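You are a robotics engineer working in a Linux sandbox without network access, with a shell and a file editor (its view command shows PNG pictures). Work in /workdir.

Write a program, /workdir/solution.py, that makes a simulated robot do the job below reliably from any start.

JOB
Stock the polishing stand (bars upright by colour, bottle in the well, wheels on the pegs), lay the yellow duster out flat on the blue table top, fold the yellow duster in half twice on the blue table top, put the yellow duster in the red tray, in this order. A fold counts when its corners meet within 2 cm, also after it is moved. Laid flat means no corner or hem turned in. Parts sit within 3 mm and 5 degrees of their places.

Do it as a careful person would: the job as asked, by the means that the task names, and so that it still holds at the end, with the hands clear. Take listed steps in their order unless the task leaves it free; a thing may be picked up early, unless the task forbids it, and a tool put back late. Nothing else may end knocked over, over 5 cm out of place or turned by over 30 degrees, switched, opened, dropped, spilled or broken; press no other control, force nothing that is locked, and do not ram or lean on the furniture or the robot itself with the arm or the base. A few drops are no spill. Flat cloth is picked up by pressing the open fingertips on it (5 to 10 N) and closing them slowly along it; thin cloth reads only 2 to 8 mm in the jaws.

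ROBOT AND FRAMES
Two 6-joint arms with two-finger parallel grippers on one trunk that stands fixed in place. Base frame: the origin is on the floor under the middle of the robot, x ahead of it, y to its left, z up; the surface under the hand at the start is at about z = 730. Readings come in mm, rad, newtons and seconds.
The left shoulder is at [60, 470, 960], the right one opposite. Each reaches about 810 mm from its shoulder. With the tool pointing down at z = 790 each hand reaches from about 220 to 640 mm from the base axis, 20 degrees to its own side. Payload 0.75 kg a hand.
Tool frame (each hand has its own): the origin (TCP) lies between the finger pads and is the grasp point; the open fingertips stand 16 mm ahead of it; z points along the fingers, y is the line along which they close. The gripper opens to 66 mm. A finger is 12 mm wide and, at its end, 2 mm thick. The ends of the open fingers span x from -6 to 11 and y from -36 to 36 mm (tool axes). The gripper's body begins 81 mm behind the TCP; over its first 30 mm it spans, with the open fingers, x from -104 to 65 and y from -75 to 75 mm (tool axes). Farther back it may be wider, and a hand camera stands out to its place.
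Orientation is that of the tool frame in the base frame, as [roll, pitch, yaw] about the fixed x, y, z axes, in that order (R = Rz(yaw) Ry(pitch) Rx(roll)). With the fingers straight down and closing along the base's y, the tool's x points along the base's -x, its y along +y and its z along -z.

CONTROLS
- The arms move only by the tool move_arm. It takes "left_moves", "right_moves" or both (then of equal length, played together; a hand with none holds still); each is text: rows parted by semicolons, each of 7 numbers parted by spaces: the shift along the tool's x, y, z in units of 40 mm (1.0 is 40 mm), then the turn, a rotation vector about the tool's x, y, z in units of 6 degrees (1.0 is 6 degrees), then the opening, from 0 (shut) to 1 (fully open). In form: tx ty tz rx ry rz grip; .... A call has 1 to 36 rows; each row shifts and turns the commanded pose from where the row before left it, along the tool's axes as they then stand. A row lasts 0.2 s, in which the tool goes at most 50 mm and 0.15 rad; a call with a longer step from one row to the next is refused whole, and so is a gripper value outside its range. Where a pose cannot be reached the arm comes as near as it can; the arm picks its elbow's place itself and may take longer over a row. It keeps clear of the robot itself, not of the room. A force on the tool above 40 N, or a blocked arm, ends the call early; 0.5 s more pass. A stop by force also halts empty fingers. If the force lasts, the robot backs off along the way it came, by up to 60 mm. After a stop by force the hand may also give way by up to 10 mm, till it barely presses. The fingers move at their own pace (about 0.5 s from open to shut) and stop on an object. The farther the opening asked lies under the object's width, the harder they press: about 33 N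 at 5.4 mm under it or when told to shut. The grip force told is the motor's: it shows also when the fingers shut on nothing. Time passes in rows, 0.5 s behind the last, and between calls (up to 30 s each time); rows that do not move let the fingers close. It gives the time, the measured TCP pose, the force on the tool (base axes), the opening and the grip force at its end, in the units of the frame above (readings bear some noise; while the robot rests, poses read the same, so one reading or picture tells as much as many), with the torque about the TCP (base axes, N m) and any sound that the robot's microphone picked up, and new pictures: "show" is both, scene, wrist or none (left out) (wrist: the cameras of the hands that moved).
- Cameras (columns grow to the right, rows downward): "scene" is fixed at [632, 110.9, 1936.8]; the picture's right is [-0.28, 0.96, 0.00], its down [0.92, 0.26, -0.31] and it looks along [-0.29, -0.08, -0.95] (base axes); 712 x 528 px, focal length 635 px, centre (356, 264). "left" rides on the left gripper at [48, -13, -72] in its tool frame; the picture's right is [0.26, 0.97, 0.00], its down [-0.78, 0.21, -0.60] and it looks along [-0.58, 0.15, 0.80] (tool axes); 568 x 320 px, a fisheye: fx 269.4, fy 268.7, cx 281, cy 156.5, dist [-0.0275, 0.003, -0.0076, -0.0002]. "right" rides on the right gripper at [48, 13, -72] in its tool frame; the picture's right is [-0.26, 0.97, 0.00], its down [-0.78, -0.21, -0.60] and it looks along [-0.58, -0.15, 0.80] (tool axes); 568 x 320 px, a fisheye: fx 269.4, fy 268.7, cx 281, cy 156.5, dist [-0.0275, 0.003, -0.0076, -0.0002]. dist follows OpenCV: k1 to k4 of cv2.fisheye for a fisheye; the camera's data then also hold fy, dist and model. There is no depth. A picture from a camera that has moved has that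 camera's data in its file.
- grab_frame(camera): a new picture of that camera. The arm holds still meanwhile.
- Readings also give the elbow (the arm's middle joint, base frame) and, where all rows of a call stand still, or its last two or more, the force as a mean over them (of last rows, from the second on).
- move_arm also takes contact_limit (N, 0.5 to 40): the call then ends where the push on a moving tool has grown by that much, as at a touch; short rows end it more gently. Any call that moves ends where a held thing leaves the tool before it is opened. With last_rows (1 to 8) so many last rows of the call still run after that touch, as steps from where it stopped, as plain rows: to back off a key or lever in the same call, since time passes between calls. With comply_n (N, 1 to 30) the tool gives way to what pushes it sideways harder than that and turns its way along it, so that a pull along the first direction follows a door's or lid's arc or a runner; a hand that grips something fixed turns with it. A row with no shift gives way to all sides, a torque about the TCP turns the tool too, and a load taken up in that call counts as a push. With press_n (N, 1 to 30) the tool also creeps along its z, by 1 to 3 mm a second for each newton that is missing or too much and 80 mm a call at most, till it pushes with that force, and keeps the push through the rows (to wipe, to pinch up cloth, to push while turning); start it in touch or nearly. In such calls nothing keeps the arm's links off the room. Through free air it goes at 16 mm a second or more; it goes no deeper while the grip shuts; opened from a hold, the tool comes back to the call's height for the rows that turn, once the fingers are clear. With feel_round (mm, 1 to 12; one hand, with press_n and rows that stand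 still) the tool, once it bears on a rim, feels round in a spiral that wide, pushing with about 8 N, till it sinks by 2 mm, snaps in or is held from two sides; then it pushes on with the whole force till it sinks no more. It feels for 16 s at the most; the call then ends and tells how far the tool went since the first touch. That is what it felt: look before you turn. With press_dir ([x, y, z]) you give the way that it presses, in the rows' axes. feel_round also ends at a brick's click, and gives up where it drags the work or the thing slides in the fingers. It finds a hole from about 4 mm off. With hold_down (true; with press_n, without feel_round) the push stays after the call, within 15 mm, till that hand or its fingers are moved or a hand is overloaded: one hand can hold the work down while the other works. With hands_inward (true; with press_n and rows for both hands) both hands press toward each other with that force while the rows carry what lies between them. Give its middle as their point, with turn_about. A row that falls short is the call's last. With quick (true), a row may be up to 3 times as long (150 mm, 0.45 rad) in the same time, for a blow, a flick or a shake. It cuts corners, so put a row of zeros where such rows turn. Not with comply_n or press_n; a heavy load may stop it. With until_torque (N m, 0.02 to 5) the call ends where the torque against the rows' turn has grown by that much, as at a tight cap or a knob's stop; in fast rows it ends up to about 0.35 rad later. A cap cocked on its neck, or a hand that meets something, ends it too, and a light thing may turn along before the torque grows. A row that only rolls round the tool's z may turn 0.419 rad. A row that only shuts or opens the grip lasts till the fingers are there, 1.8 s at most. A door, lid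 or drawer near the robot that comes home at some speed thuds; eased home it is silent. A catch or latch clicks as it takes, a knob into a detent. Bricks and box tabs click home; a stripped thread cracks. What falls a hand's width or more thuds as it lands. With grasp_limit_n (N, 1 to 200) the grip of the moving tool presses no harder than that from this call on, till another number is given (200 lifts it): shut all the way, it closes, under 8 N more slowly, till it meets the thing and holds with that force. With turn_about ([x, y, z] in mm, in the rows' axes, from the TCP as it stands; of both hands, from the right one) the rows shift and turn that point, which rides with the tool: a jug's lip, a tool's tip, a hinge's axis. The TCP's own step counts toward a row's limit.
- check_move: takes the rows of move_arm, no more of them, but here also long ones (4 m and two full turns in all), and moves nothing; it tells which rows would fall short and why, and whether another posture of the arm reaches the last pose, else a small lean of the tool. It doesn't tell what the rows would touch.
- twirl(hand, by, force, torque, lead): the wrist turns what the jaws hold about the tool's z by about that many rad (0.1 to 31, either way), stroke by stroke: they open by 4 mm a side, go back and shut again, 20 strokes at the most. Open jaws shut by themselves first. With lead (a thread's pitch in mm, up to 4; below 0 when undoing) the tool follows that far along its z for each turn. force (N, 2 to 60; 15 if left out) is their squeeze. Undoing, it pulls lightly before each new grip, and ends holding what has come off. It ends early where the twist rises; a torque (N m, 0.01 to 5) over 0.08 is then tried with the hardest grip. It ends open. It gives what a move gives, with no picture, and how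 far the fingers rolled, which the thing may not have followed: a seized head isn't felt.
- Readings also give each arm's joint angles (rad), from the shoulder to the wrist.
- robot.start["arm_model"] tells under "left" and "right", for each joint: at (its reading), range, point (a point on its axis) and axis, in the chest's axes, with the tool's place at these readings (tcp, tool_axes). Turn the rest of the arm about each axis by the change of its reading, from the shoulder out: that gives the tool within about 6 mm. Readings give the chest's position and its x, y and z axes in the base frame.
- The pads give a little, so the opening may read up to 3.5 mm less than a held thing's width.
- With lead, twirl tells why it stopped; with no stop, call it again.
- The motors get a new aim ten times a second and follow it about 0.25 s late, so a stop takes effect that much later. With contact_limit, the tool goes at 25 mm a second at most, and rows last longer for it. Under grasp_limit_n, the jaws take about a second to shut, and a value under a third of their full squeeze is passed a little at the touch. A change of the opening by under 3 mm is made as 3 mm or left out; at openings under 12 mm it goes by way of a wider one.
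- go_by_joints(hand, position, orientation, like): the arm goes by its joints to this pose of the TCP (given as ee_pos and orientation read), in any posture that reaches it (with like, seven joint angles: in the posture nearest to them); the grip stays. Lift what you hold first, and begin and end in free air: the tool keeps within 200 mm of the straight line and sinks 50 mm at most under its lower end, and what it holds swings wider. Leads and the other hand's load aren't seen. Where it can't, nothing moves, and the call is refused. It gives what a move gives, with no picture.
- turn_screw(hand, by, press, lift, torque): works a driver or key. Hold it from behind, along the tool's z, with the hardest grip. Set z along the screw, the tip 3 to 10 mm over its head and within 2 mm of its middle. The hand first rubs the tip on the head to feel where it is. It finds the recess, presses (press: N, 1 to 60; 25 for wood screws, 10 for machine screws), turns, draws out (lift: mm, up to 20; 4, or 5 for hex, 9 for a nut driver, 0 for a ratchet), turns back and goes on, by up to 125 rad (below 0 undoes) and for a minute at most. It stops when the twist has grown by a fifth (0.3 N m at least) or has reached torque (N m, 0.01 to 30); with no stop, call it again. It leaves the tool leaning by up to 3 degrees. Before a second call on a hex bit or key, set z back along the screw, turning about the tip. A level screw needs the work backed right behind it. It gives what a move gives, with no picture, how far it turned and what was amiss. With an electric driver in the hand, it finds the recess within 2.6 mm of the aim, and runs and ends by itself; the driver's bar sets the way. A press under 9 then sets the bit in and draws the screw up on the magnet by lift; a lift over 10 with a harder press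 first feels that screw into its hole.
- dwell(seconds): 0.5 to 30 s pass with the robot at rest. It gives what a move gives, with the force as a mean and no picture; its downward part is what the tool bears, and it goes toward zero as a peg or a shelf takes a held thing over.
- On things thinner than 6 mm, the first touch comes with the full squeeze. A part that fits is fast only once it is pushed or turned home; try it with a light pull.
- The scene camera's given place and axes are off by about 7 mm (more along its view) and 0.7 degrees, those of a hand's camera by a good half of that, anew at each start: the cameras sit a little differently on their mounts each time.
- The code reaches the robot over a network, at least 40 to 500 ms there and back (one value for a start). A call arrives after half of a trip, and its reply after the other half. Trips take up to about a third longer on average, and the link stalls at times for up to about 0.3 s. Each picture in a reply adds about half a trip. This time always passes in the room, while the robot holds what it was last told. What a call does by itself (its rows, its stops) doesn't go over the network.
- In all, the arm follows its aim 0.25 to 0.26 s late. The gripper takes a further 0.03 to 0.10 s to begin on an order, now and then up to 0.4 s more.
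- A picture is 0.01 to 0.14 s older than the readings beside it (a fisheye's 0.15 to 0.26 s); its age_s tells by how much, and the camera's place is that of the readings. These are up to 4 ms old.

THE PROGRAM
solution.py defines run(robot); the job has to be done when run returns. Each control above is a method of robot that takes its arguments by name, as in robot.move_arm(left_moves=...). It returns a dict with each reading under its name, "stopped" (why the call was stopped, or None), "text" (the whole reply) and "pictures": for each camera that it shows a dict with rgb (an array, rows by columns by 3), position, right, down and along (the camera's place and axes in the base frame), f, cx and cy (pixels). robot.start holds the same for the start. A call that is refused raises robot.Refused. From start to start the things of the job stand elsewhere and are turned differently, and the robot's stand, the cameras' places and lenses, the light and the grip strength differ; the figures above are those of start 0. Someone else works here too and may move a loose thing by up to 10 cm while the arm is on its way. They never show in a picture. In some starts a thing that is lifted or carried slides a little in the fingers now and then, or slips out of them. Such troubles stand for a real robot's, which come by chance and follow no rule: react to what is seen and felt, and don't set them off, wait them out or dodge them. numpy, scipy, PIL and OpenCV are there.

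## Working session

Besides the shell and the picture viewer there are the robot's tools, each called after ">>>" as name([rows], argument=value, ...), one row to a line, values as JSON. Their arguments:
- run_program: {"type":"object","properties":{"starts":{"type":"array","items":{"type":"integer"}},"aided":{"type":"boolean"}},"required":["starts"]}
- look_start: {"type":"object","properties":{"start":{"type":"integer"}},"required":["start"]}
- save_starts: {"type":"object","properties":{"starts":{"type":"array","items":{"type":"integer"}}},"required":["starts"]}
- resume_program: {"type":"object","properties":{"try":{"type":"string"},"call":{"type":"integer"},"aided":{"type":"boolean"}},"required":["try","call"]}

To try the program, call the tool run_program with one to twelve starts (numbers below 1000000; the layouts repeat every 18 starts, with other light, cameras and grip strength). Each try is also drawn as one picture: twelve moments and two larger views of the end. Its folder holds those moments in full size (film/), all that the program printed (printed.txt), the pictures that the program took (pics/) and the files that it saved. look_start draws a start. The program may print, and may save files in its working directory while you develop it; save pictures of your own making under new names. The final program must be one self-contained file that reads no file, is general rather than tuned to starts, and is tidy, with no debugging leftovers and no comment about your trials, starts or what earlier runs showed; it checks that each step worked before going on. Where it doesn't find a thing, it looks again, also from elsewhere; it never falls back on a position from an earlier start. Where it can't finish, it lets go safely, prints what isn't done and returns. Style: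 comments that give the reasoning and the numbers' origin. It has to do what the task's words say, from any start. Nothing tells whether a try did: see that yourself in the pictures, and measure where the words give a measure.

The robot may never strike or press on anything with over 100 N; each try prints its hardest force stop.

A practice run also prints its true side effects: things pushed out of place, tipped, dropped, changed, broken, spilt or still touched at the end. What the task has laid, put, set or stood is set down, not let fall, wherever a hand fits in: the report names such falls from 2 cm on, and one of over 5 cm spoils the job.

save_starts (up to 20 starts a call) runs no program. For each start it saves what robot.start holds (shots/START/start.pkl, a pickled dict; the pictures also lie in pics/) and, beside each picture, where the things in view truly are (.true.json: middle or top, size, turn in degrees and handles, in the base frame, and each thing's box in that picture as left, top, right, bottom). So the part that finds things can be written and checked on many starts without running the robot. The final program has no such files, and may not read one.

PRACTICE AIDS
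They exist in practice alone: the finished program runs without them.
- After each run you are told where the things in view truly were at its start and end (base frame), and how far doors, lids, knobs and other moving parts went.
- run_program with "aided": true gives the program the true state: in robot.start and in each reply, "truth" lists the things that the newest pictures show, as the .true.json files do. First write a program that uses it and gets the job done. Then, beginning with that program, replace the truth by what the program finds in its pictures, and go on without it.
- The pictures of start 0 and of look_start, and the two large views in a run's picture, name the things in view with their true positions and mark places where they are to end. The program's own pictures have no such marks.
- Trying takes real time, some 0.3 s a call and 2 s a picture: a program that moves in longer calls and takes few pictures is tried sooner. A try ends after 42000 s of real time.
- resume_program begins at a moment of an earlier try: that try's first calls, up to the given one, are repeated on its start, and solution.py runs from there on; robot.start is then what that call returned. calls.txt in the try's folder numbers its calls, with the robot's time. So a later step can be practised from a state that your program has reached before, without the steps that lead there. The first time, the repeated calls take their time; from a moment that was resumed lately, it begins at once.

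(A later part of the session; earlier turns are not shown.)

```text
truly, at the end (base frame, mm): compound bar middle [462.0, -192.0, 774.0], turned -90.0 degrees; compound bar middle [463.0, -252.0, 774.0], turned -90.0 degrees; compound bar middle [462.0, -313.0, 774.0], turned 90.0 degrees; felt wheel middle [400.0, -280.0, 747.0], turned -6.0 degrees; felt wheel middle [401.0, -364.0, 747.0], turned -107.0 degrees; felt wheel middle [400.0, -196.0, 747.0], turned 79.0 degrees; polish bottle middle [459.0, -380.0, 778.0], turned 116.0 degrees; yellow duster middle [348.0, 37.0, 745.0], its own corners [[385.0, 6.0, 731.0], [287.0, 148.0, 751.0], [318.0, 163.0, 763.0], [283.0, -114.0, 733.0]], 38% lying open; blue table top top [393.0, 30.0, 730.0], turned 90.0 degrees; red tray top [350.0, 326.0, 734.0], turned 90.0 degrees; brown spares box lid flap middle [328.0, -637.0, 731.0], turned to 0.0 degrees (shut 90.0, open 0.0); brown spares box left lid wing middle [232.0, -735.0, 731.0], turned to 0.0 degrees (shut 90.0, open 0.0); brown spares box lid middle [328.0, -738.0, 731.0], turned to 0.0 degrees (shut 90.0, open 0.0); brown spares box right lid wing middle [424.0, -735.0, 731.0], turned to 0.0 degrees (shut 90.0, open 0.0); white tray middle [92.0, 632.0, 740.0], turned 0.0 degrees; brown spares box back wall middle [328.0, -845.0, 731.0], turned to -0.0 degrees (shut 90.0, open 0.0)
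truly, parts that move: brown spares box lid flap turns from 90 (shut) to 0 (open) degrees: 0 at the start, 0 to 0 on the way, 0 at the end; brown spares box left lid wing turns from 90 (shut) to 0 (open) degrees: 0 at the start, 0 to 0 on the way, 0 at the end; brown spares box lid turns from 90 (shut) to 0 (open) degrees: 0 at the start, 0 to 0 on the way, 0 at the end; brown spares box right lid wing turns from 90 (shut) to 0 (open) degrees: 0 at the start, 0 to 0 on the way, 0 at the end; brown spares box back wall turns from 90 (shut) to 0 (open) degrees: -0 at the start, -0 to -0 on the way, -0 at the end; brown spares box left back ear turns from 90 (shut) to 0 (open) degrees: 0 at the start, 0 to 0 on the way, 0 at the end; brown spares box right back ear turns from 90 (shut) to 0 (open) degrees: 0 at the start, 0 to 0 on the way, 0 at the end
The duster came out untidy, and is spread anew.
The duster came out untidy, and is spread anew.

start 211: the program ran to its end; ended at 1962 s after 777 calls; force stops 0; side effects: none; picture: runs/169_start211/film.png
truly, at the start (base frame, mm): compound bar middle [331.0, -151.0, 766.0], turned -89.0 degrees; compound bar middle [346.0, -207.0, 766.0], turned 66.0 degrees; compound bar middle [370.0, -64.0, 766.0], turned -139.0 degrees; felt wheel middle [334.0, 11.0, 739.0], turned -6.0 degrees; felt wheel middle [254.0, -54.0, 739.0], turned 64.0 degrees; felt wheel middle [299.0, -312.0, 739.0], turned -128.0 degrees; polish bottle middle [408.0, -325.0, 770.0], turned 42.0 degrees; yellow duster middle [419.0, 159.0, 748.0], its own corners [[432.0, 134.0, 731.0], [394.0, 35.0, 732.0], [372.0, 189.0, 760.0], [495.0, 254.0, 731.0]], 32% lying open; blue table top top [442.0, 130.0, 730.0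], turned 90.0 degrees; red tray top [400.0, 425.0, 734.0], turned 90.0 degrees; red tray middle [400.0, 425.0, 742.0], turned -90.0 degrees
truly, at the end (base frame, mm): compound bar middle [512.0, -92.0, 774.0], turned -90.0 degrees; compound bar middle [513.0, -151.0, 774.0], turned 90.0 degrees; compound bar middle [513.0, -212.0, 774.0], turned -90.0 degrees; felt wheel middle [450.0, -180.0, 747.0], turned -55.0 degrees; felt wheel middle [450.0, -95.0, 747.0], turned -93.0 degrees; felt wheel middle [450.0, -264.0, 747.0], turned -142.0 degrees; polish bottle middle [510.0, -279.0, 778.0], turned 50.0 degrees; yellow duster middle [410.0, 130.0, 733.0], its own corners [[280.0, 268.0, 746.0], [270.0, -12.0, 731.0], [558.0, -13.0, 744.0], [527.0, 265.0, 731.0]], 95% lying open; blue table top top [442.0, 130.0, 730.0], turned 90.0 degrees; red tray top [401.0, 439.0, 734.0], turned 90.0 degrees; brown spares box left lid wing middle [282.0, -635.0, 731.0], turned to 0.0 degrees (shut 90.0, open 0.0); brown spares box lid middle [378.0, -638.0, 731.0], turned to 0.0 degrees (shut 90.0, open 0.0); brown spares box left back ear middle [272.0, -745.0, 731.0], turned to 0.0 degrees (shut 90.0, open 0.0); brown spares box lid flap middle [378.0, -536.0, 731.0], turned to 0.0 degrees (shut 90.0, open 0.0); brown spares box back wall middle [378.0, -745.0, 731.0], turned to -0.0 degrees (shut 90.0, open 0.0); white tray middle [142.0, 732.0, 740.0], turned 0.0 degrees
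truly, parts that move: brown spares box left lid wing turns from 90 (shut) to 0 (open) degrees: 0 at the start, 0 to 0 on the way, 0 at the end; brown spares box lid turns from 90 (shut) to 0 (open) degrees: 0 at the start, 0 to 0 on the way, 0 at the end; brown spares box left back ear turns from 90 (shut) to 0 (open) degrees: 0 at the start, 0 to 0 on the way, 0 at the end; brown spares box lid flap turns from 90 (shut) to 0 (open) degrees: 0 at the start, 0 to 0 on the way, 0 at the end; brown spares box back wall turns from 90 (shut) to 0 (open) degrees: -0 at the start, -0 to -0 on the way, -0 at the end; brown spares box right lid wing turns from 90 (shut) to 0 (open) degrees: 0 at the start, 0 to 0 on the way, 0 at the end; brown spares box front wall turns from 90 (shut) to 0 (open) degrees: -0 at the start, -0 to -0 on the way, -0 at the end; brown spares box left side turns from 90 (shut) to 0 (open) degrees: 0 at the start, 0 to 0 on the way, 0 at the end
The duster came out untidy, and is spread anew.
The duster came out untidy, and is spread anew.
The duster came out untidy, and is spread anew.
```

```bash
cd /workdir; python3 dev/seq.py 169; for d in runs/169_start2*; do echo "== $d"; grep -E "\] = |HEIGHTS|UNFOLDED|side -?1|ONE LAYER|Error|passed its limit" $d/out.txt | cut -c1-190; done
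```

```text
200 31T42R43W44T41T66R62T48T40W58W97I98L91L88F74I74L98I99S101 FLAT!!!!95L!42T32T37T!38T!38T44T22T48T39T29T30T44
201 30T49W74F!55I55W!54T74F!42R41W60R62W97I98S100 FLAT21T23T21T24T57T38T39T50R49W63T61T40T42T44T41T53W77
202 29T49W69F79L101I101S102 FLAT100 FLAT!41T39R47W58F82L101I101S102 FLAT55R53W58R57T50T42T33T60T50R51W!48T48
203 29T45W72F81I81L100I101S102 FLAT65L!63T51T45T34T39W62W74F100I99S101 FLAT91F99I98S101 FLAT98S101 FLAT93
204 24T46W56F85L100 FLAT49L44L42T40T50W87L97I97L94I96O!96L96L92F!90I91L90O!89L87F74L93I93L!93
205 30T42W60R58W!60W77L87I90F78I78L99S102 FLAT51L96I97L100I100 FLAT31W33T58W94I94L98 FLAT
206 32T52W87I87L100 FLAT46W48F74L101I101S102 FLAT!25T23R23W37R37W60L97I98S101 FLAT57L99 FLAT46
207 31T49R51W75L80F98I98S100 FLAT27T25R24T38T43T45W50R51T32W26T35T48T34W51L!49W97I97S100 FLAT!!!!49
208 26T39T38T47W57F75L91I91L91I92O64I64L101S102 FLAT44R44W99I99L98I98O59I58W99S101 FLAT!27T49W!49W50W!26
209 29T!32W54R54T45W52L!53W97I98S101 FLAT33R35W56W100I99L98I98O53L99I100L99I99O60I60W98I98L96L88L95I96O63
210 28T34T51T52T47T47T43T40W!41W!41T56W61L!43T61L100I100S103 FLAT!46T56T50W40T45T39T39T50T74L101I100L102I103 FLAT38
211 32T58W!59W!60T49W59R63L95I95L93I93O!93I94L83F65I65L99I99S101 FLAT!!!!100I100S102 FLAT!100I100S101 FLAT!!!!41W96
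== runs/169_start200
[448 1209s 2033w] HEIGHTS [6.5 7.3] [4.9 5.6] true [17.  1.  4.  1.]
[459 1247s 2113w] run 203.00 side -1
[466 1274s 2182w] = _ordered [[-71, 127, 37], [-63, 133, 47], [-67, -137, 5], [-33, -142, 21]] top 47 GAP [(14, 10), (38, 34)] [147. 285.] short 16 fill 0.994 0 True
[469 1283s 2197w] ONE LAYER 1.90
[474 1292s 2213w] = fold_second [[-71, 132, 34], [-62, 136, 42], [-67, -136, 5], [-33, -140, 22]] top 42 GAP [(13, 10), (38, 34)] [147. 281.] short 16 fill 1.002 0 False
[477 1302s 2224w] ONE LAYER 1.90
[482 1310s 2241w] = fold_second [[-73, 131, 30], [-63, 134, 38], [-68, -135, 5], [-34, -140, 22]] top 38 GAP [(13, 10), (38, 35)] [146. 283.] short 17 fill 0.999 -1 False
[489 1327s 2253w] = fold_second [[-73, 131, 30], [-63, 134, 38], [-68, -135, 5], [-34, -140, 22]] top 38 GAP [(13, 10), (38, 35)] [146. 283.] short 17 fill 1.000 -1 False
[496 1343s 2264w] = fold_second [[-73, 131, 30], [-63, 134, 38], [-68, -134, 5], [-34, -140, 22]] top 38 GAP [(13, 10), (38, 35)] [146. 283.] short 17 fill 1.000 -1 False
[519 1415s 2462w] UNFOLDED L
== runs/169_start201
[254 526s 676w] STOP stopped in row 3 (right hand): the force on the tool passed its limit 
[310 707s 1073w] STOP stopped in row 3 (right hand): the force on the tool passed its limit 
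[421 1008s 1724w] run 155.00 side 1
[428 1033s 1776w] = _ordered [[72, -153, 2], [69, 129, 16], [73, 129, 17], [74, -154, 10]] top 44 GAP [(4, 4), (8, 2)] [148. 300.] short 7 fill 1.001 2 True
[439 1056s 1836w] = fold_second [[72, -75, 1], [66, -72, 15], [70, -77, 14], [74, -75, 9]] top 30 GAP [16  9] [147. 148.] short 9 fill 0.995 2 False
[465 1126s 2052w] UNFOLDED W
== runs/169_start202
[283 607s 804w] HEIGHTS [ 6.6 10.6] [10.2  3.2] true [ 1. 12. 11.  5.]
[294 637s 883w] run 224.61 side -1
[301 663s 939w] = _ordered [[-70, 142, 34], [-79, -125, 3], [-52, -145, 1], [-78, 136, 23]] top 43 GAP [(34, 34), (14, 9)] [148. 272.] short 20 fill 0.994 5 False
[324 728s 1114w] UNFOLDED L
[336 761s 1137w] HEIGHTS [ 5.6 10.8] [7.7 3.3] true [11.  2.  6.  4.]
[347 790s 1203w] run 224.79 side -1
[354 816s 1253w] = _ordered [[-72, 146, 37], [-79, -133, 4], [-51, -147, 8], [-76, 133, 25]] top 47 GAP [(32, 31), (18, 13)] [148. 282.] short 16 fill 0.995 5 True
[361 831s 1268w] = fold_second [[-74, 142, 31], [-79, -128, 5], [-51, -142, 8], [-79, 137, 20]] top 39 GAP [(32, 31), (13, 7)] [148. 269.] short 16 fill 0.994 5 False
[384 891s 1475w] UNFOLDED L
[503 1240s 2116w] HEIGHTS [9.2 7. ] [9.8 8.7] true [1. 1. 2. 1.]
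[514 1269s 2207w] run 224.78 side -1
[521 1294s 2270w] = _ordered [[-73, -133, 9], [-60, 129, 43], [-69, 132, 43], [-52, -139, 1]] top 43 GAP [(9, 9), (23, 22)] [148. 270.] short 16 fill 0.998 0 True
[532 1320s 2316w] = fold_second [[-76, -65, 8], [4, -31, 19], [-73, -74, 12], [-55, -74, 1]] top 20 GAP [88 87] [149. 149.] short 6 fill 0.997 2 False
[560 1398s 2597w] UNFOLDED W
== runs/169_start203
[290 620s 840w] HEIGHTS [8.4 6.4] [6.4 2.6] true [ 2. 10.  1.  3.]
[301 652s 919w] run 203.00 side -1
[308 677s 974w] = _ordered [[-72, -151, 15], [-67, 127, 50], [-68, 141, 29], [-58, -144, 16]] top 50 GAP [(26, 15), (15, 15)] [149. 293.] short 8 fill 0.994 -2 True
[319 704s 1026w] = fold_second [[-76, -65, 1], [-69, -80, 5], [-69, -77, 9], [-69, -61, 1]] top 19 GAP [19 19] [150. 150.] short 9 fill 0.995 -2 False
[347 784s 1242w] UNFOLDED W
[498 1258s 2274w] HEIGHTS [13.4 13.5] [5.1 7.5] true [ 1. 23.  1.  1.]
[509 1293s 2384w] run 203.00 side -1
[516 1318s 2446w] = _ordered [[-48, -158, 1], [-65, 105, 46], [-71, 142, 31], [-75, -142, 11]] top 46 GAP [(41, 38), (33, 31)] [149. 296.] short 19 fill 1.001 -3 False
[539 1383s 2641w] UNFOLDED L
[594 1539s 2810w] HEIGHTS [8.7 8.8] [7.  8.1] true [ 1. 15.  1.  2.]
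[605 1570s 2873w] run 203.00 side -1
[612 1596s 2916w] = _ordered [[-55, -156, 3], [-65, 108, 41], [-66, 140, 41], [-77, -136, 11]] top 45 GAP [(32, 32), (31, 30)] [148. 293.] short 21 fill 0.990 -2 False
[635 1655s 3037w] UNFOLDED L
[666 1732s 3094w] HEIGHTS [12.9  4.4] [1.9 5.3] true [1. 8. 1. 1.]
[677 1768s 3185w] run 203.00 side -1
[684 1793s 3231w] = _ordered [[-52, -150, 2], [-58, 116, 26], [-68, 131, 43], [-75, -134, 8]] top 43 GAP [(25, 19), (29, 29)] [148. 281.] short 19 fill 1.001 -2 False
[707 1856s 3376w] UNFOLDED L
== runs/169_start204
[255 567s 749w] HEIGHTS [12.3 12.7] [6.3 8.8] true [ 1.  2.  2. 11.]
[266 602s 846w] run 230.00 side 1
[273 627s 906w] = _ordered [[66, 135, 34], [57, 141, 30], [57, -148, 5], [65, -143, 7]] top 41 GAP [(12, 11), (10, 9)] [148. 300.] short 7 fill 0.996 2 True
[284 653s 958w] = fold_second [[63, -70, 5], [57, -68, 9], [59, -66, 1], [65, -63, 1]] top 25 GAP [12  9] [148. 149.] short 12 fill 0.993 2 False
[313 745s 1161w] UNFOLDED W
== runs/169_start205
[382 848s 1331w] HEIGHTS [14.1 13.9] [13.3  2.9] true [ 4.  6. 13.  1.]
[393 876s 1430w] run 197.17 side 1
[400 900s 1486w] = _ordered [[65, 137, 24], [61, -139, 17], [66, -141, 7], [63, 141, 21]] top 36 GAP [(11, 5), (5, 4)] [146. 292.] short 10 fill 0.996 1 True
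[411 925s 1528w] = fold_second [[63, -71, 15], [68, -53, 3], [68, -55, 1], [72, -65, 9]] top 18 GAP [22 19] [150. 152.] short 12 fill 0.996 0 False
[439 999s 1699w] UNFOLDED W
[501 1189s 2045w] HEIGHTS [11.1  3.6] [8.9 7.8] true [1. 4. 1. 5.]
[512 1217s 2110w] run 203.00 side -1
[519 1242s 2173w] = _ordered [[-59, -129, 15], [-72, -140, 7], [-65, 138, 5], [-60, 105, 1]] top 51 GAP [(18, 16), (34, 34)] [148. 288.] short 6 fill 0.968 -4 True
[530 1267s 2240w] = fold_second [[-61, -54, 9], [-75, -63, 4], [-53, -84, 23], [-57, -32, 13]] top 38 GAP [53 52] [146. 161.] short 23 fill 0.977 -5 False
[558 1339s 2436w] UNFOLDED W
[645 1618s 2931w] HEIGHTS [12.1  5.5] [10.1  8.6] true [ 1.  6.  8. 13.]
[656 1642s 2981w] run 197.17 side 1
[663 1666s 3020w] = _ordered [[63, -141, 12], [73, -134, 7], [66, 137, 41], [64, 118, 40]] top 41 GAP [(13, 12), (19, 19)] [146. 293.] short 8 fill 0.995 0 True
[674 1691s 3063w] = fold_second [[57, -63, 4], [69, -54, 1], [69, -69, 8], [69, -69, 1]] top 21 GAP [17 15] [150. 151.] short 11 fill 0.999 2 True
[688 1731s 3120w] = into_tray [[55, -71, 9], [65, -64, 5], [68, -69, 11], [68, -71, 5]] top 23 GAP [14 13] [148. 149.] short 14 fill 1.007 -1 True
== runs/169_start206
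[307 621s 821w] run 165.00 side 1
[314 644s 866w] = _ordered [[68, -140, 1], [61, 121, 36], [77, 130, 50], [74, -144, 5]] top 50 GAP [(23, 19), (8, 7)] [150. 288.] short 15 fill 0.984 1 True
[325 669s 923w] = fold_second [[69, -56, 1], [62, -63, 6], [68, -76, 1], [74, -59, 3]] top 27 GAP [20 20] [149. 149.] short 14 fill 0.980 1 False
[351 737s 1096w] UNFOLDED W
[443 990s 1595w] run 165.00 side 1
[450 1015s 1633w] = _ordered [[75, 148, 20], [73, -135, 6], [60, -149, 1], [79, 133, 27]] top 33 GAP [(19, 18), (17, 16)] [147. 293.] short 14 fill 0.995 2 True
[461 1039s 1700w] = fold_second [[65, -77, 9], [80, -55, 5], [66, -70, 1], [72, -70, 10]] top 19 GAP [26 26] [154. 150.] short 13 fill 0.990 1 False
[483 1097s 1880w] UNFOLDED 
[632 1510s 2806w] run 160.00 side 1
[639 1534s 2843w] = _ordered [[70, 117, 61], [75, -143, 5], [70, -140, 3], [65, 116, 41]] top 61 GAP [(6, 6), (21, 5)] [149. 287.] short 22 fill 0.965 2 False
[670 1611s 2997w] UNFOLDED W
[701 1707s 3195w] run 160.00 side 1
[708 1730s 3246w] = _ordered [[70, -142, 1], [46, 133, 26], [79, 134, 30], [74, -138, 6]] top 42 GAP [(32, 32), (8, 6)] [149. 284.] short 6 fill 0.989 2 True
[719 1754s 3290w] = fold_second [[72, -59, 1], [50, -68, 25], [64, -75, 12], [75, -57, 2]] top 25 GAP [35 27] [148. 148.] short 11 fill 0.989 2 False
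[745 1835s 3466w] UNFOLDED W
== runs/169_start207
[288 754s 995w] HEIGHTS [ 2.7 25.5] [21.7 10.8] true [ 1. 19. 12.  3.]
[299 788s 1082w] run 203.00 side -1
[306 816s 1136w] = _ordered [[-47, -151, 1], [-65, 122, 49], [-68, 145, 33], [-75, -136, 1]] top 49 GAP [(28, 23), (31, 31)] [148. 294.] short 15 fill 0.993 -2 True
[317 847s 1194w] = fold_second [[-45, -64, 1], [-48, -66, 1], [-71, -73, 19], [-74, -50, 1]] top 22 GAP [32 32] [149. 155.] short 10 fill 1.005 -3 False
[346 942s 1461w] UNFOLDED W
[579 1750s 2959w] HEIGHTS [7.  2.9] [10.4 14.5] true [1. 1. 5. 9.]
[590 1782s 3033w] run 230.00 side 1
[597 1810s 3078w] = _ordered [[74, -148, 7], [67, 124, 35], [71, 135, 43], [67, -139, 3]] top 48 GAP [(15, 12), (12, 11)] [148. 290.] short 15 fill 0.993 2 True
[600 1820s 3091w] ONE LAYER 2.00
[605 1831s 3106w] = fold_second [[74, -145, 7], [62, 124, 31], [69, 122, 41], [67, -136, 3]] top 45 GAP [(12, 7), (12, 11)] [147. 283.] short 12 fill 0.983 1 False
[612 1849s 3126w] = fold_second [[74, -140, 7], [60, 132, 32], [66, 129, 42], [67, -130, 3]] top 44 GAP [(12, 7), (12, 11)] [147. 272.] short 8 fill 1.006 1 False
[615 1860s 3138w] ONE LAYER 1.80
[620 1870s 3155w] = fold_second [[74, -145, 7], [63, 127, 28], [67, 126, 40], [67, -136, 3]] top 41 GAP [(13, 4), (12, 11)] [147. 282.] short 14 fill 0.986 1 False
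[623 1881s 3168w] ONE LAYER 2.00
[628 1892s 3183w] = fold_second [[73, -146, 7], [65, 131, 22], [69, 131, 34], [67, -138, 3]] top 35 GAP [(13, 4), (11, 11)] [147. 285.] short 13 fill 0.992 1 False
[659 1989s 3369w] UNFOLDED W
== runs/169_start208
[384 921s 1489w] HEIGHTS [4.3 6.2] [12.5 14.1] true [ 6. 12.  9. 10.]
[395 949s 1549w] run 203.00 side -1
[402 974s 1587w] = _ordered [[-47, -147, 8], [-69, 128, 39], [-69, 151, 16], [-46, -105, 1]] top 40 GAP [(33, 23), (43, 42)] [147. 293.] short 28 fill 0.985 -1 False
[425 1035s 1809w] UNFOLDED L
[547 1403s 2540w] HEIGHTS [13.   4.6] [ 5.8 11.6] true [1. 1. 4. 1.]
[558 1431s 2616w] run 203.00 side -1
[565 1456s 2664w] = _ordered [[-41, -138, 1], [-63, 137, 29], [-71, 150, 27], [-53, -125, 3]] top 41 GAP [(15, 14), (18, 18)] [144. 287.] short 14 fill 0.997 1 True
[572 1471s 2678w] = fold_second [[-40, -134, 1], [-63, 135, 17], [-70, 143, 6], [-52, -121, 3]] top 34 GAP [(15, 11), (18, 18)] [145. 275.] short 14 fill 1.000 0 False
[583 1496s 2720w] = fold_second [[-39, -70, 1], [-50, -55, 19], [-47, -80, 44], [-52, -57, 3]] top 46 GAP [47 25] [145. 145.] short 18 fill 0.996 -2 False
[612 1584s 2927w] UNFOLDED W
== runs/169_start209
[343 760s 1071w] HEIGHTS [4.3 9.7] [6.  4.1] true [1. 1. 3. 2.]
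[354 790s 1148w] run 203.00 side -1
[361 816s 1200w] = _ordered [[-77, 133, 31], [-61, -142, 1], [-77, -140, 4], [-72, 141, 32]] top 42 GAP [(16, 16), (9, 9)] [147. 303.] short 12 fill 0.995 5 True
[372 841s 1254w] = fold_second [[-76, -70, 8], [-60, -57, 1], [-76, -48, 1], [-72, -69, 12]] top 22 GAP [23 22] [147. 155.] short 9 fill 0.994 4 False
[400 924s 1551w] UNFOLDED W
== runs/169_start210
[417 996s 1644w] HEIGHTS [13.6  6.4] [22.2 11.5] true [ 1.  1. 23.  5.]
[428 1026s 1736w] run 189.56 side 1
[435 1050s 1789w] = _ordered [[83, 138, 18], [84, 121, 40], [70, -135, 28], [73, -144, 15]] top 46 GAP [(28, 17), (16, 9)] [151. 292.] short 11 fill 0.989 2 True
[446 1076s 1851w] = fold_second [[76, -75, 18], [79, -73, 12], [81, -67, 3], [78, -62, 1]] top 20 GAP [21 13] [151. 152.] short 8 fill 0.991 3 False
[471 1153s 2071w] UNFOLDED 
[639 1674s 3025w] HEIGHTS [9.6 3. ] [13.5 15. ] true [3. 7. 2. 1.]
[650 1702s 3089w] run 203.00 side -1
[657 1728s 3141w] = _ordered [[-60, -149, 9], [-42, 111, 44], [-37, 137, 50], [-54, -140, 7]] top 50 GAP [(27, 26), (11, 11)] [151. 294.] short 18 fill 0.984 1 False
[680 1793s 3297w] UNFOLDED L
== runs/169_start211
[491 1199s 2022w] HEIGHTS [7.4 5.6] [7.5 2.9] true [1. 1. 1. 1.]
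[502 1230s 2092w] run 203.00 side -1
[509 1256s 2151w] = _ordered [[-70, 130, 35], [-40, -146, 1], [-68, -130, 11], [-53, 126, 38]] top 47 GAP [(34, 32), (18, 17)] [148. 286.] short 16 fill 0.996 -1 True
[512 1264s 2166w] ONE LAYER 1.80
[517 1272s 2182w] = fold_second [[-68, 136, 29], [-40, -142, 1], [-68, -127, 11], [-53, 131, 31]] top 37 GAP [(33, 31), (16, 16)] [148. 277.] short 16 fill 1.003 -1 False
[520 1281s 2193w] ONE LAYER 1.80
[525 1289s 2207w] = fold_second [[-69, 138, 24], [-40, -145, 1], [-68, -129, 11], [-54, 133, 28]] top 33 GAP [(34, 33), (16, 16)] [148. 283.] short 16 fill 1.001 -2 False
[532 1304s 2220w] = fold_second [[-69, 138, 24], [-40, -145, 1], [-68, -129, 11], [-54, 133, 28]] top 33 GAP [(34, 33), (16, 16)] [148. 283.] short 16 fill 1.001 -2 False
[539 1319s 2233w] = fold_second [[-69, 138, 24], [-40, -145, 1], [-68, -129, 11], [-54, 133, 28]] top 33 GAP [(34, 33), (16, 16)] [148. 283.] short 17 fill 1.001 -2 False
[562 1378s 2395w] UNFOLDED L
[600 1474s 2490w] HEIGHTS [7.8 8.8] [6.4 2.4] true [1. 1. 1. 1.]
[611 1510s 2605w] run 203.00 side -1
[618 1536s 2662w] = _ordered [[-69, 136, 30], [-41, -135, 1], [-67, -127, 10], [-50, 132, 25]] top 36 GAP [(29, 28), (20, 19)] [148. 270.] short 13 fill 1.003 3 True
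[621 1544s 2670w] ONE LAYER 1.80
[626 1552s 2683w] = fold_second [[-71, 142, 25], [-41, -135, 1], [-67, -126, 10], [-52, 137, 16]] top 39 GAP [(29, 28), (21, 19)] [148. 269.] short 13 fill 1.000 3 False
[649 1615s 2830w] UNFOLDED L
[687 1712s 2906w] HEIGHTS [7.6 9.2] [5.2 2.1] true [1. 2. 1. 1.]
[698 1749s 2993w] run 203.00 side -1
[705 1774s 3039w] = _ordered [[-71, 143, 22], [-37, -139, 1], [-68, -126, 12], [-53, 138, 17]] top 31 GAP [(35, 33), (19, 18)] [149. 272.] short 16 fill 1.011 4 True
[712 1789s 3050w] = fold_second [[-71, 143, 22], [-37, -140, 1], [-68, -127, 12], [-53, 138, 17]] top 31 GAP [(35, 33), (19, 18)] [148. 272.] short 16 fill 1.011 4 False
[715 1798s 3056w] ONE LAYER 1.60
[720 1806s 3067w] = fold_second [[-71, 142, 18], [-38, -142, 1], [-68, -130, 12], [-54, 137, 15]] top 31 GAP [(34, 33), (19, 18)] [148. 279.] short 16 fill 0.996 4 False
[727 1820s 3078w] = fold_second [[-72, 141, 19], [-38, -142, 1], [-68, -130, 12], [-55, 137, 15]] top 31 GAP [(34, 33), (18, 17)] [148. 279.] short 16 fill 0.997 4 False
[734 1836s 3091w] = fold_second [[-71, 142, 22], [-38, -139, 1], [-68, -127, 12], [-54, 137, 17]] top 30 GAP [(34, 33), (18, 17)] [148. 273.] short 16 fill 1.009 4 False
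[757 1897s 3261w] UNFOLDED L
```

```bash
cd /workdir && grep -n "_ordered\|def report" -A14 dev/*.py build.py | grep -v "^--" | head -70; sed -n '/HEIGHTS/,/_ordered/p' runs/169_start211/out.txt | head -24 | cut -c1-220; cat dev/t111.py | head -40
```

```text
dev/debug.py:70:def report(w, tag, cloth, ok=None):
dev/debug.py-71-    t = true(w, 'yellow duster'); m, ahead, size = cloth.frame()
dev/debug.py-72-    words = [np.round(size), 'short %d' % cloth.shortfalls().max(), 'fill %.3f' % (cloth.area / size.prod()), round(angle_of(ahead) / DEG), ok]
dev/debug.py-73-    if t:
dev/debug.py-74-        t = t[0]; c = np.array(t['own_corners']) - (0, 0, 730)
dev/debug.py-75-        local = np.c_[(c[:, :2] - m) @ np.array([ahead, left_of(ahead)]).T, c[:, 2]]
dev/debug.py-76-        gaps = [(round(norm(c[i] - c[j])), round(norm((c[i] - c[j])[:2]))) for i in range(4) for j in range(i) if norm(c[i] - c[j]) < 120]
dev/debug.py-77-        words = [np.round(local).astype(int).tolist(), 'top', round(t['top_z'] - 730), 'GAP', gaps if len(gaps) < 3 else np.max(gaps, 0)] + words
dev/debug.py-78-    note('=', tag, *words); note('LAYERS', tag, layers(w)); checkpoint(w)
dev/debug.py-79-    if PEEK and tag in ('fold_second', 'into_tray') and size.max() < 190:
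dev/debug.py-80-        survey(w, cloth, tag); w.park()
dev/debug.py-81-PEEK = False
dev/debug.py-82-def _failed_init(self, *a):
dev/debug.py-83-    Exception.__init__(self, *a); note('LOST', a, [f.name for f in traceback.extract_stack()[-6:-1]])
dev/debug.py-84-Failed.__init__ = _failed_init
dev/folds.py:121:def _ordered(w, cloth):
dev/folds.py-122-    t = true(w, 'yellow duster')
dev/folds.py-123-    if t:
dev/folds.py-124-        m, a, _ = cloth.frame(); loc = (np.array(t[0]['own_corners'])[:, :2] - m) @ np.array([a, left_of(a)]).T
dev/folds.py-125-        w.order = [np.argmax(loc @ s) for s in ((-1, -1), (1, -1), (1, 1), (-1, 1))]
dev/folds.py-126-    _f1(w, cloth)
dev/folds.py:127:Folder.fold_first = _ordered
dev/folds.py-128-def finish(w):
dev/folds.py-129-    for k in range(4):
dev/folds.py-130-        c = w.duster(14); m, ahead, size = c.frame(); left = left_of(ahead)
dev/folds.py-131-        if size.max() > 180: return
dev/folds.py-132-        spot, way, lead = [(m + (size[1] / 2 - 16) * left, -left, 20), (m + (size[1] / 2 - 14) * left + 48 * ahead, -left, 18),
dev/folds.py-133-                           (m + 40 * ahead, unit(0.35 * ahead - left), 0), (m, unit(-ahead - left), 0)][k]
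dev/folds.py-134-        w.unroll(spot, way, lead, TRAY_FLOOR + 4 * LAYER); w.release(); report(w, 'finish%d' % k, w.duster(14))
dev/main_f.py:38:def report(w, tag, cloth, ok=None):
dev/main_f.py-39-    _report(w, tag, cloth, ok)
dev/main_f.py-40-    if tag == 'fold_second' and cloth.frame()[2].max() < 175: packet_views(w, cloth, tag)
dev/main_f.py-41-_fs = Folder.fold_and_stow
dev/main_f.py-42-def _is_packet(w, cloth):
dev/main_f.py-43-    a = np.array([t for t in pickle.load(open('v%03d.pkl' % cloth.view.number, 'rb'))['truth'] if t['name'] == 'yellow duster'][0]['own_corners'])
dev/main_f.py-44-    return cloth.folded(HALF) and (norm(a[:, None] - a).max() < 22 and time.time() - _STATE['w0'] > 0.68 * LIMIT or cloth.middle[1] > w.lane[1])
dev/main_f.py-45-Folder.is_packet = _is_packet
dev/main_s1.py:1:def report(w):
dev/main_s1.py-2-    for t in (w.robot.truth or []):
dev/main_s1.py-3-        if t['name'] in ('compound bar', 'felt wheel', 'polish bottle'):
dev/main_s1.py-4-            note('TRUE', t['name'], w.stand.inv()(t['centre']), t['yaw'], t['tilt'])
dev/main_s1.py-5-def run(robot):
dev/main_s1.py-6-    w = Stocker(Spy(robot))
dev/main_s1.py-7-    try:
dev/main_s1.py-8-        w.calibrate()
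dev/main_s1.py-9-        for k, v in w.errors.items(): note(k, np.r_[v[:3], np.degrees(v[3:])] if 'mount' in k or k == 'scene' else np.degrees(v) if len(v) == 6 else v)
dev/main_s1.py-10-        note('stand', w.stand.p, w.stand.yaw / DEG, 'table', w.table.p, w.table.yaw / DEG, w.tag_votes.tolist())
dev/main_s1.py-11-        checkpoint(w)
dev/main_s1.py-12-        w.stock()
dev/main_s1.py-13-        w.look(); report(w)
dev/main_s1.py-14-        checkpoint(w)
dev/main_s1.py-15-    except Exception:
dev/t104.py:16:        if re.search('= (fold_first|_ordered)',l): c=C(l)[o]; print('| F1 R',f(c[1]-c[0]),'L',f(c[2]-c[3]),'z4 %d'%c[3,2],end=' ')
dev/t104.py-17-        if '= fold_second' in l: c=C(l)[o]; print('| F2',*[f(x) for x in c[1:]-c[0]],'=%d'%norm(c[:,None]-c).max(),end=' ')
dev/t106.py:7:        if re.search('= (fold_first|_ordered)',l):
dev/t106.py-8-            v=load(d+'/v%03d.pkl'%int(l[1:].split()[0])); tx,ty=v.d['given']['table'][:2]; res=.7; x0=max(322,tx-143)-25
dev/t106.py-9-            xs=np.arange(x0,x0+200,res); ys=np.arange(ty+90,ty+250,res); P=np.stack([*np.meshgrid(xs,ys,indexing='ij'),np.full((len(xs),len(ys)),757.)],-1); px=v.project(P).astype(np.float32)
dev/t106.py-10-            im=cv2.remap(v.rgb.astype(np.float32),px[...,0],px[...,1],cv2.INTER_CUBIC); im=np.ascontiguousarray((im*240/np.percentile(im,99.5)).clip(0,255).astype(np.uint8))
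dev/t106.py-11-            for t in v.truth:
dev/t106.py-12-                if t['name']=='yellow duster':
dev/t106.py-13-                    for k,c in enumerate(t['own_corners']):
dev/t106.py-14-                        q=v.lift(v.project(np.array(c)),27); u=(int((q[1]-ys[0])/res),int((q[0]-xs[0])/res)); cv2.circle(im,u,2,(255,0,255),-1)
dev/t106.py-15-                        if c[1]>ty+100: cv2.putText(im,'y%d z%d'%(c[1]-ty-190,c[2]-730),(5,250+12*(k%2)),0,.4,(0,0,0),1)
dev/t106.py-16-            ims.append(im); labels.append(d.split('start')[1]); break
dev/t106.py-17-show(ims,7,1,labels)
dev/t109.py:8:            f1=[x for x in L[:i] if re.search('= (fold_first|_ordered)',x)]
dev/t109.py-9-            g=[x for x in L[i:i+6] if '] grip' in x]; f2=[x for x in L[i:i+16] if '= fold_second' in x]
dev/t109.py-10-            if not f1 or not f2: continue
dev/t109.py-11-            c=np.array(ast.literal_eval(re.search(r'(\[\[.*?\]\])',f1[-1]).group(1))); c=c[c[:,1]>0]
dev/t109.py-12-            c2=np.array(ast.literal_eval(re.search(r'(\[\[.*?\]\])',f2[0]).group(1))); gap=max(np.linalg.norm(a-b) for a in c2 for b in c2)
[491 1199s 2022w] HEIGHTS [7.4 5.6] [7.5 2.9] true [1. 1. 1. 1.]
[495 1208s 2030w] pressed right [405.  -11.9 732.3] [2.3 2.9 2.4] [-1.1 -1.4 12. ] heading 87.92 lean 0.00
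[499 1218s 2053w] pressed left [414.  258.9 730.6] [ 0.8 -1.3  0.6] [-5.7  3.6 12.7] heading -92.08 lean 0.00
[500 1228s 2085w] pinched both 3.40 2.90
[502 1230s 2092w] run 203.00 side -1
[509 1256s 2151w] = _ordered [[-70, 130, 35], [-40, -146, 1], [-68, -130, 11], [-53, 126, 38]] top 47 GAP [(34, 32), (18, 17)] [148. 286.] short 16 fill 0.996 -1 True
[600 1474s 2490w] HEIGHTS [7.8 8.8] [6.4 2.4] true [1. 1. 1. 1.]
[604 1484s 2499w] pressed left [392.4 248.3 730.5] [ 0.7 -1.1  0.5] [-2.7  2.2 15.9] heading -85.02 lean 0.00
[608 1493s 2526w] pressed right [415.7 -22.7 732.2] [1.4 1.5 2.2] [-4.6 -6.5 10.9] heading 94.98 lean 0.00
[609 1507s 2594w] pinched both 3.10 2.30
[611 1510s 2605w] run 203.00 side -1
[618 1536s 2662w] = _ordered [[-69, 136, 30], [-41, -135, 1], [-67, -127, 10], [-50, 132, 25]] top 36 GAP [(29, 28), (20, 19)] [148. 270.] short 13 fill 1.003 3 True
[687 1712s 2906w] HEIGHTS [7.6 9.2] [5.2 2.1] true [1. 2. 1. 1.]
[691 1722s 2914w] pressed left [393.  252.5 730.6] [-0.1 -0.2  0.6] [-4.4  3.4 10.6] heading -87.57 lean 0.00
[695 1731s 2937w] pressed right [406.1 -17.6 732.1] [2.2 2.8 2.2] [-7.1 -9.8  8.8] heading 92.43 lean 0.00
[696 1746s 2985w] pinched both 3.40 2.10
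[698 1749s 2993w] run 203.00 side -1
[705 1774s 3039w] = _ordered [[-71, 143, 22], [-37, -139, 1], [-68, -126, 12], [-53, 138, 17]] top 31 GAP [(35, 33), (19, 18)] [149. 272.] short 16 fill 1.011 4 True
"""flat state against the outcome"""
import re,glob,ast,numpy as np,pickle,sys
def C(d,l):
    v=pickle.load(open(d+'/v%03d.pkl'%int(l[1:].split()[0]),'rb')); return np.array([t for t in v['truth'] if t['name']=='yellow duster'][0]['own_corners'])-(0,0,730)
rows=[]; f=lambda a:','.join('%3d'%round(x) for x in a); G=lambda b:round(np.linalg.norm(b[:,None]-b,axis=2).max())
for d in sorted(glob.glob('/workdir/runs/%s_*'%(sys.argv[1] if len(sys.argv)>1 else '16[3-9]'))):
    try: L=open(d+'/out.txt').read().split('\n')
    except: continue
    I=[i for i,l in enumerate(L) if l.endswith('] FLAT')]
    for n,(i,j) in enumerate(zip(I,I[1:]+[len(L)])):
        a=C(d,L[i]); loc=a[:,:2]-a[:,:2].mean(0); o=[np.argmax(loc@s) for s in ((-1,-1),(1,-1),(1,1),(-1,1))]
        S=[[x for x in L[i:j] if re.search(p,x)] for p in ('= (fold_first|_ordered)','= fold_second','= into_tray')]
        if not S[0]: continue
        b=C(d,S[0][-1])[o]; t='%s #%d type%d z %s diag %d %d| F1 %s  %s'%(d.split('/')[-1][:3]+'_'+d.split('start')[1],n,o[3]%2,f(a[o,2]),np.linalg.norm(a[o[0],:2]-a[o[2],:2]),np.linalg.norm(a[o[1],:2]-a[o[3],:2]),f(b[1]-b[0]),f(b[3]-b[2]))
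        for s in S[1:]:
            if s: b=C(d,s[-1])[o]; t+=' | %d/%d'%(G(b),G(b[:,:2]))
        if S[1]: t+='  '+'  '.join(f(x) for x in b[1:]-b[0])
        rows.append((o[3]%2,n>0,t))
for r in sorted(rows): print(r[2])
```

```bash
cd /workdir/dev && cat > t127.py <<'EOF'
"""F1: top minus bottom, along the way to the hems, at the right and left end"""
import re,glob,numpy as np,pickle,sys
def C(d,l):
    v=pickle.load(open(d+'/v%03d.pkl'%int(l[1:].split()[0]),'rb')); return np.array([t for t in v['truth'] if t['name']=='yellow duster'][0]['own_corners'])-(0,0,730)
rows=[]; f=lambda a:','.join('%3d'%round(x) for x in a); G=lambda b:round(np.linalg.norm(b[:,None]-b,axis=2).max())
for d in sorted(glob.glob('/workdir/runs/%s_*'%sys.argv[1])):
    try: L=open(d+'/out.txt').read().split('\n')
    except: continue
    I=[i for i,l in enumerate(L) if l.endswith('] FLAT')]
    for n,(i,j) in enumerate(zip(I,I[1:]+[len(L)])):
        a=C(d,L[i]); loc=a[:,:2]-a[:,:2].mean(0); side=-1 if any('side -1' in x for x in L[i:j]) else 1
        o=[np.argmax(loc@(s[0]*side,s[1])) for s in ((-1,-1),(1,-1),(1,1),(-1,1))]
        S=[[x for x in L[i:j] if re.search(p,x)] for p in ('= (fold_first|_ordered)','= fold_second','= into_tray','pinched both')]
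        if not S[0]: continue
        M=np.array([side,1,1]); b=C(d,S[0][-1])[o]*M
        t='%s #%d s%+d ty%d z %s w %s| R %s L %s'%(d.split('/')[-1][:3]+'_'+d.split('start')[1],n,side,o[3]%2,f(a[o,2]),S[3][0].split('both')[1] if S[3] else '',f(b[1]-b[0]),f(b[2]-b[3]))
        if S[1]:
            b=C(d,S[1][-1])[o]*M
            if G(b)<100: t+=' | %d/%d  '%(G(b),G(b[:,:2]))+'  '.join(f(x) for x in b[1:]-b[0])
        if S[2]: b=C(d,S[2][-1]); t+=' | %d/%d'%(G(b),G(b[:,:2]))
        rows.append((side,n>0,t))
for r in sorted(rows): print(r[2])
EOF
python3 t127.py '16[4-9]'
```

```text
169_200 #0 s-1 ty1 z   4, 17,  1,  1 w  2.70 2.40| R -34, -5, 16 L   8, -6,-10
169_202 #0 s-1 ty0 z  11,  1, 12,  5 w  4.40 3.70| R -29,-17, -2 L   7, -6,-11
169_203 #0 s-1 ty0 z   1,  2, 10,  3 w  2.40 2.20| R  14, -6, -1 L  -1,-15, 21 | 19/19    7, -3,  0    0,-19,  4    0,-16,  8
169_207 #0 s-1 ty0 z  12,  1, 19,  3 w  4.10 2.80| R -27,-16,  0 L  -2,-23, 16 | 32/32  -28,-16,  0  -25,-17,  0   -2,-23, 18
169_208 #0 s-1 ty0 z   9,  6, 12, 10 w  4.50 3.50| R   1,-42,  7 L   0,-23, 23
169_209 #0 s-1 ty1 z   3,  1,  1,  2 w  5.80 4.00| R -16, -1, -3 L   4, -8, -1 | 23/22  -16, -8,  0   -1,-22,  7   -5,-20, 11
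169_211 #0 s-1 ty1 z   1,  1,  1,  1 w  3.40 2.90| R -28,-16,-10 L  17,  4, -3
169_202 #1 s-1 ty0 z   6, 11,  2,  4 w  2.40 4.10| R -29,-12,  4 L   3,-13,-12
169_202 #2 s-1 ty1 z   2,  1,  1,  1 w  4.80 2.70| R -21, -5, -8 L   9,  2,  0 | 88/87  -22, -8, -7   -4, -8,  4  -79, 37, 11
169_203 #1 s-1 ty0 z   1,  1, 23,  1 w  2.40 4.20| R -26,-17,-10 L  -5,-38, 15
169_203 #2 s-1 ty0 z   1,  1, 15,  2 w  2.40 2.20| R -21,-21, -8 L   0,-32,  0
169_203 #3 s-1 ty0 z   1,  1,  8,  1 w  2.60 3.70| R -23,-17, -6 L -10,-16,-17
169_205 #1 s-1 ty1 z   1,  1,  4,  5 w  3.10 2.80| R  13,-10, -8 L   3, 34,  4 | 53/52   15, -8, -5   -6,-31, 14   -6, 21,  4
169_208 #1 s-1 ty1 z   4,  1,  1,  1 w  2.80 3.10| R  12, 13,  2 L   8, 12, -2 | 47/25   13, 13,  2    8,-10, 43   11, 15, 18
169_210 #1 s-1 ty1 z   2,  3,  7,  1 w  4.50 7.70| R  -6,  9, -2 L  -4, 26,  6
169_211 #1 s-1 ty1 z   1,  1,  1,  1 w  3.10 2.30| R -27, -7, -9 L  19,  3,  5
169_211 #2 s-1 ty1 z   1,  1,  2,  1 w  3.40 2.10| R -31,-11,-11 L  18,  4,  5
164_126 #0 s+1 ty1 z   1, 16,  1,  1 w  4.10 4.40| R   2, -1, 16 L   7,  7,  5 | 19/17    7, -2,  9    3,-17,  7   -3, -7,  9 | 16/16
164_128 #0 s+1 ty1 z  10,  1,  1,  1 w  5.00 2.20| R   7,  3,  4 L  64,  8, -9 | 27/24    7,  0,  2   14,-19, 13    8,-12, 11 | 19/15
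164_129 #0 s+1 ty0 z   3,  3,  1, 34 w  2.20 1.90| R   0,  0,  0 L 124,111,-33 | 262/262
164_132 #0 s+1 ty1 z  15,  3,  1,  1 w  4.50 3.80| R  -2, -3, 13 L  10, -1,  2 | 12/11    0, -2,  3   -3, -3,  6   -8,  6,  7 | 11/11
164_134 #0 s+1 ty1 z   1,  2,  1,  1 w  4.90 2.90| R   8, -6,  2 L  29, 14,  5 | 22/22    8, -6,  1   15, -9,  3   -4,  2,  5 | 28/28
164_137 #0 s+1 ty1 z   6,  1,  1,  5 w  2.40 4.40| R  12, 11,  0 L   4,  7,  7
164_138 #0 s+1 ty1 z   5,  1,  1,  1 w  3.20 2.90| R   0, 10,  2 L   6,  5,  4 | 13/11    2,  3,  0    5, -5, 10   -1,  4, 10 | 21/20
165_144 #0 s+1 ty1 z   1,  1,  3, 15 w  2.70 2.30| R   2,  1,  0 L   2,  0,  2 | 88/87    3,  1,  0   -9, 87,  6   -9, 14, 19 | 73/73
165_146 #0 s+1 ty0 z  17, 10, 11,  1 w  4.80 4.60| R  33,-36,  2 L   6,-11, 11 | 49/49   34,-35, -1   30,-31,  0   27,-33, 12 | 14/10
165_151 #0 s+1 ty1 z   1, 20,  2,  1 w  2.10 3.60| R  -9,  4, 18 L   1,  5,  7 | 17/16    5,  2, 11   -2,-12,  8   -6,  4, 12 | 17/17
165_154 #0 s+1 ty1 z   5,  1,  1, 15 w  3.80 3.00| R   1,  2,  2 L   6,  1,  0
165_157 #0 s+1 ty0 z   1,  2,  6,  2 w  2.90 2.20| R   8, -4,  1 L   5, -4, 11 | 18/9    8, -4,  1    5, -1, 11    1,  2, 16 | 20/18
165_158 #0 s+1 ty0 z  21,  2,  4,  4 w  5.20 3.50| R  10,-42,  8 L   6,-14, -3 | 44/44   12,-42,  8  -18,-34,  5    2,-36, 15 | 40/40
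165_161 #0 s+1 ty1 z   1,  1,  1,  1 w  2.80 3.60| R -31,-18, -4 L   7,-15, 13
166_163 #0 s+1 ty0 z   5,  1,  1,  2 w  2.90 2.30| R   8,  1,  1 L   4, -8,  2 | 27/25    7,  1,  1    2,-19, 12   -3,-22, 12 | 18/9
166_169 #0 s+1 ty1 z   1,  5,  1, 12 w  4.20 4.90| R   0,  1,  6 L   4, -1,  4
166_170 #0 s+1 ty1 z   1,  3,  1, 11 w  3.80 2.10| R  -2,  2,  1 L  29, 17, 11 | 30/24    0,  3,  5   -3,-21,  7  -15, -3, 26 | 27/21
166_172 #0 s+1 ty0 z   1,  1, 17,  2 w  2.80 4.50| R   3,  2,  2 L  -5,  1, 22
166_174 #0 s+1 ty0 z  23,  5,  2,  1 w  2.30 2.70| R   6, -1,  8 L   3, -2,  8
166_176 #0 s+1 ty1 z   6,  8,  1, 25 w  3.40 3.40| R -19,-12, -2 L  16, -5, 27 | 34/26  -20,-14, -2  -13,-13,  3  -25, -8, 21 | 33/26
167_180 #0 s+1 ty0 z   1, 11, 15,  3 w  5.10 2.40| R   1, -3,  7 L   0, -6, 15 | 12/12    3, -3,  3   -8, -7,  1   -7, -3,  7 | 16/16
167_181 #0 s+1 ty0 z  18, 11, 11,  2 w  3.80 4.50| R  47,-67,  3 L  -4,-20, 14
167_184 #0 s+1 ty0 z   1,  4,  8,  1 w  2.40 4.10| R  33,-22,  0 L   1,-13, 13
167_186 #0 s+1 ty0 z   1,  7,  4,  1 w  4.20 3.60| R   5, -3,  9 L   1, -2,  6 | 7/7    4, -3,  2    3, -6,  3    2, -4,  6 | 8/7
167_187 #0 s+1 ty0 z   1, 14,  1, 15 w  3.00 2.80| R   5,  3, 10 L -13,-10,  3 | 26/22    6,  1,  9  -12,-12, 12    0,-15, 21 | 19/18
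167_188 #0 s+1 ty1 z  18,  1,  2, 14 w  2.80 2.80| R   1,  9,  0 L  67, 60, 23 | 96/96    2,  8,  0    3, -7,  9  -61, 64,  4 | 94/94
167_190 #0 s+1 ty1 z   1,  1,  1,  1 w  3.00 4.60| R   3,  8, -2 L -11,  6,-12 | 31/30    4,  9, -1   -4,-20,  5    2, -4,  0
167_192 #0 s+1 ty1 z   6,  1,  1,  9 w  5.20 3.00| R   6, 15,  3 L -25, 19, -4
167_193 #0 s+1 ty1 z   1,  1,  1,  1 w  3.20 2.30| R  -2, -5,  0 L   8,  0,  5 | 11/10    1, -4,  1    0,-10,  4   -7, -5,  6 | 12/11
169_201 #0 s+1 ty1 z   3,  9,  1,  4 w  4.30 2.20| R   2, -1,  8 L   4,  1,  1 | 16/9    2,  0,  8   -2, -2, 13   -6,  3, 14
169_204 #0 s+1 ty1 z   1,  2, 11,  2 w  3.90 3.20| R   8,  5,  2 L   9, -6,  4 | 12/9    6,  3,  0    5, -4,  4   -1, -2,  8
169_205 #0 s+1 ty1 z   4, 13,  1,  6 w  3.80 3.50| R  -5,  2, 10 L   2, -4,  3 | 22/19    0,  2,  2   -5,-16, 14    4,-10,  8
169_206 #0 s+1 ty1 z   3,  4,  1,  1 w  3.60 3.10| R   6, -4,  4 L  16, 10, 14 | 20/20    5, -3,  2   -1,-20,  0   -7, -7,  5
169_210 #0 s+1 ty0 z   1, 23,  5,  1 w  2.20 3.80| R  -3,  9, 13 L   2,-17, 22 | 21/13    3, -4,  2    1,-11, 11   -2,-13, 17
169_205 #2 s+1 ty0 z   1,  8, 13,  6 w  2.40 4.20| R -10, -7,  5 L  -2,-19, -1 | 17/15  -11, -9,  3    1,-15,  0    1,-15,  7 | 14/13
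169_206 #1 s+1 ty0 z  16,  1,  1,  1 w  2.40 2.60| R -12,-14, -5 L   5,-15,  7 | 26/26  -14,-15, -4   -8,-15,  5  -14,-22,  4
169_206 #2 s+1 ty1 z   1,  2, 10,  4 w  2.40 3.10| R   5, -3,  2 L   5,  2, 20
169_206 #3 s+1 ty1 z   7,  4,  1,  8 w  4.10 4.10| R   4,  4,  5 L  32,  2,  4 | 35/27    3,  2,  1   -7,-16, 11  -21,-10, 24
169_207 #1 s+1 ty0 z   1,  5,  9,  1 w  2.90 2.90| R   7, -9,  4 L  -3,-12, -8
```

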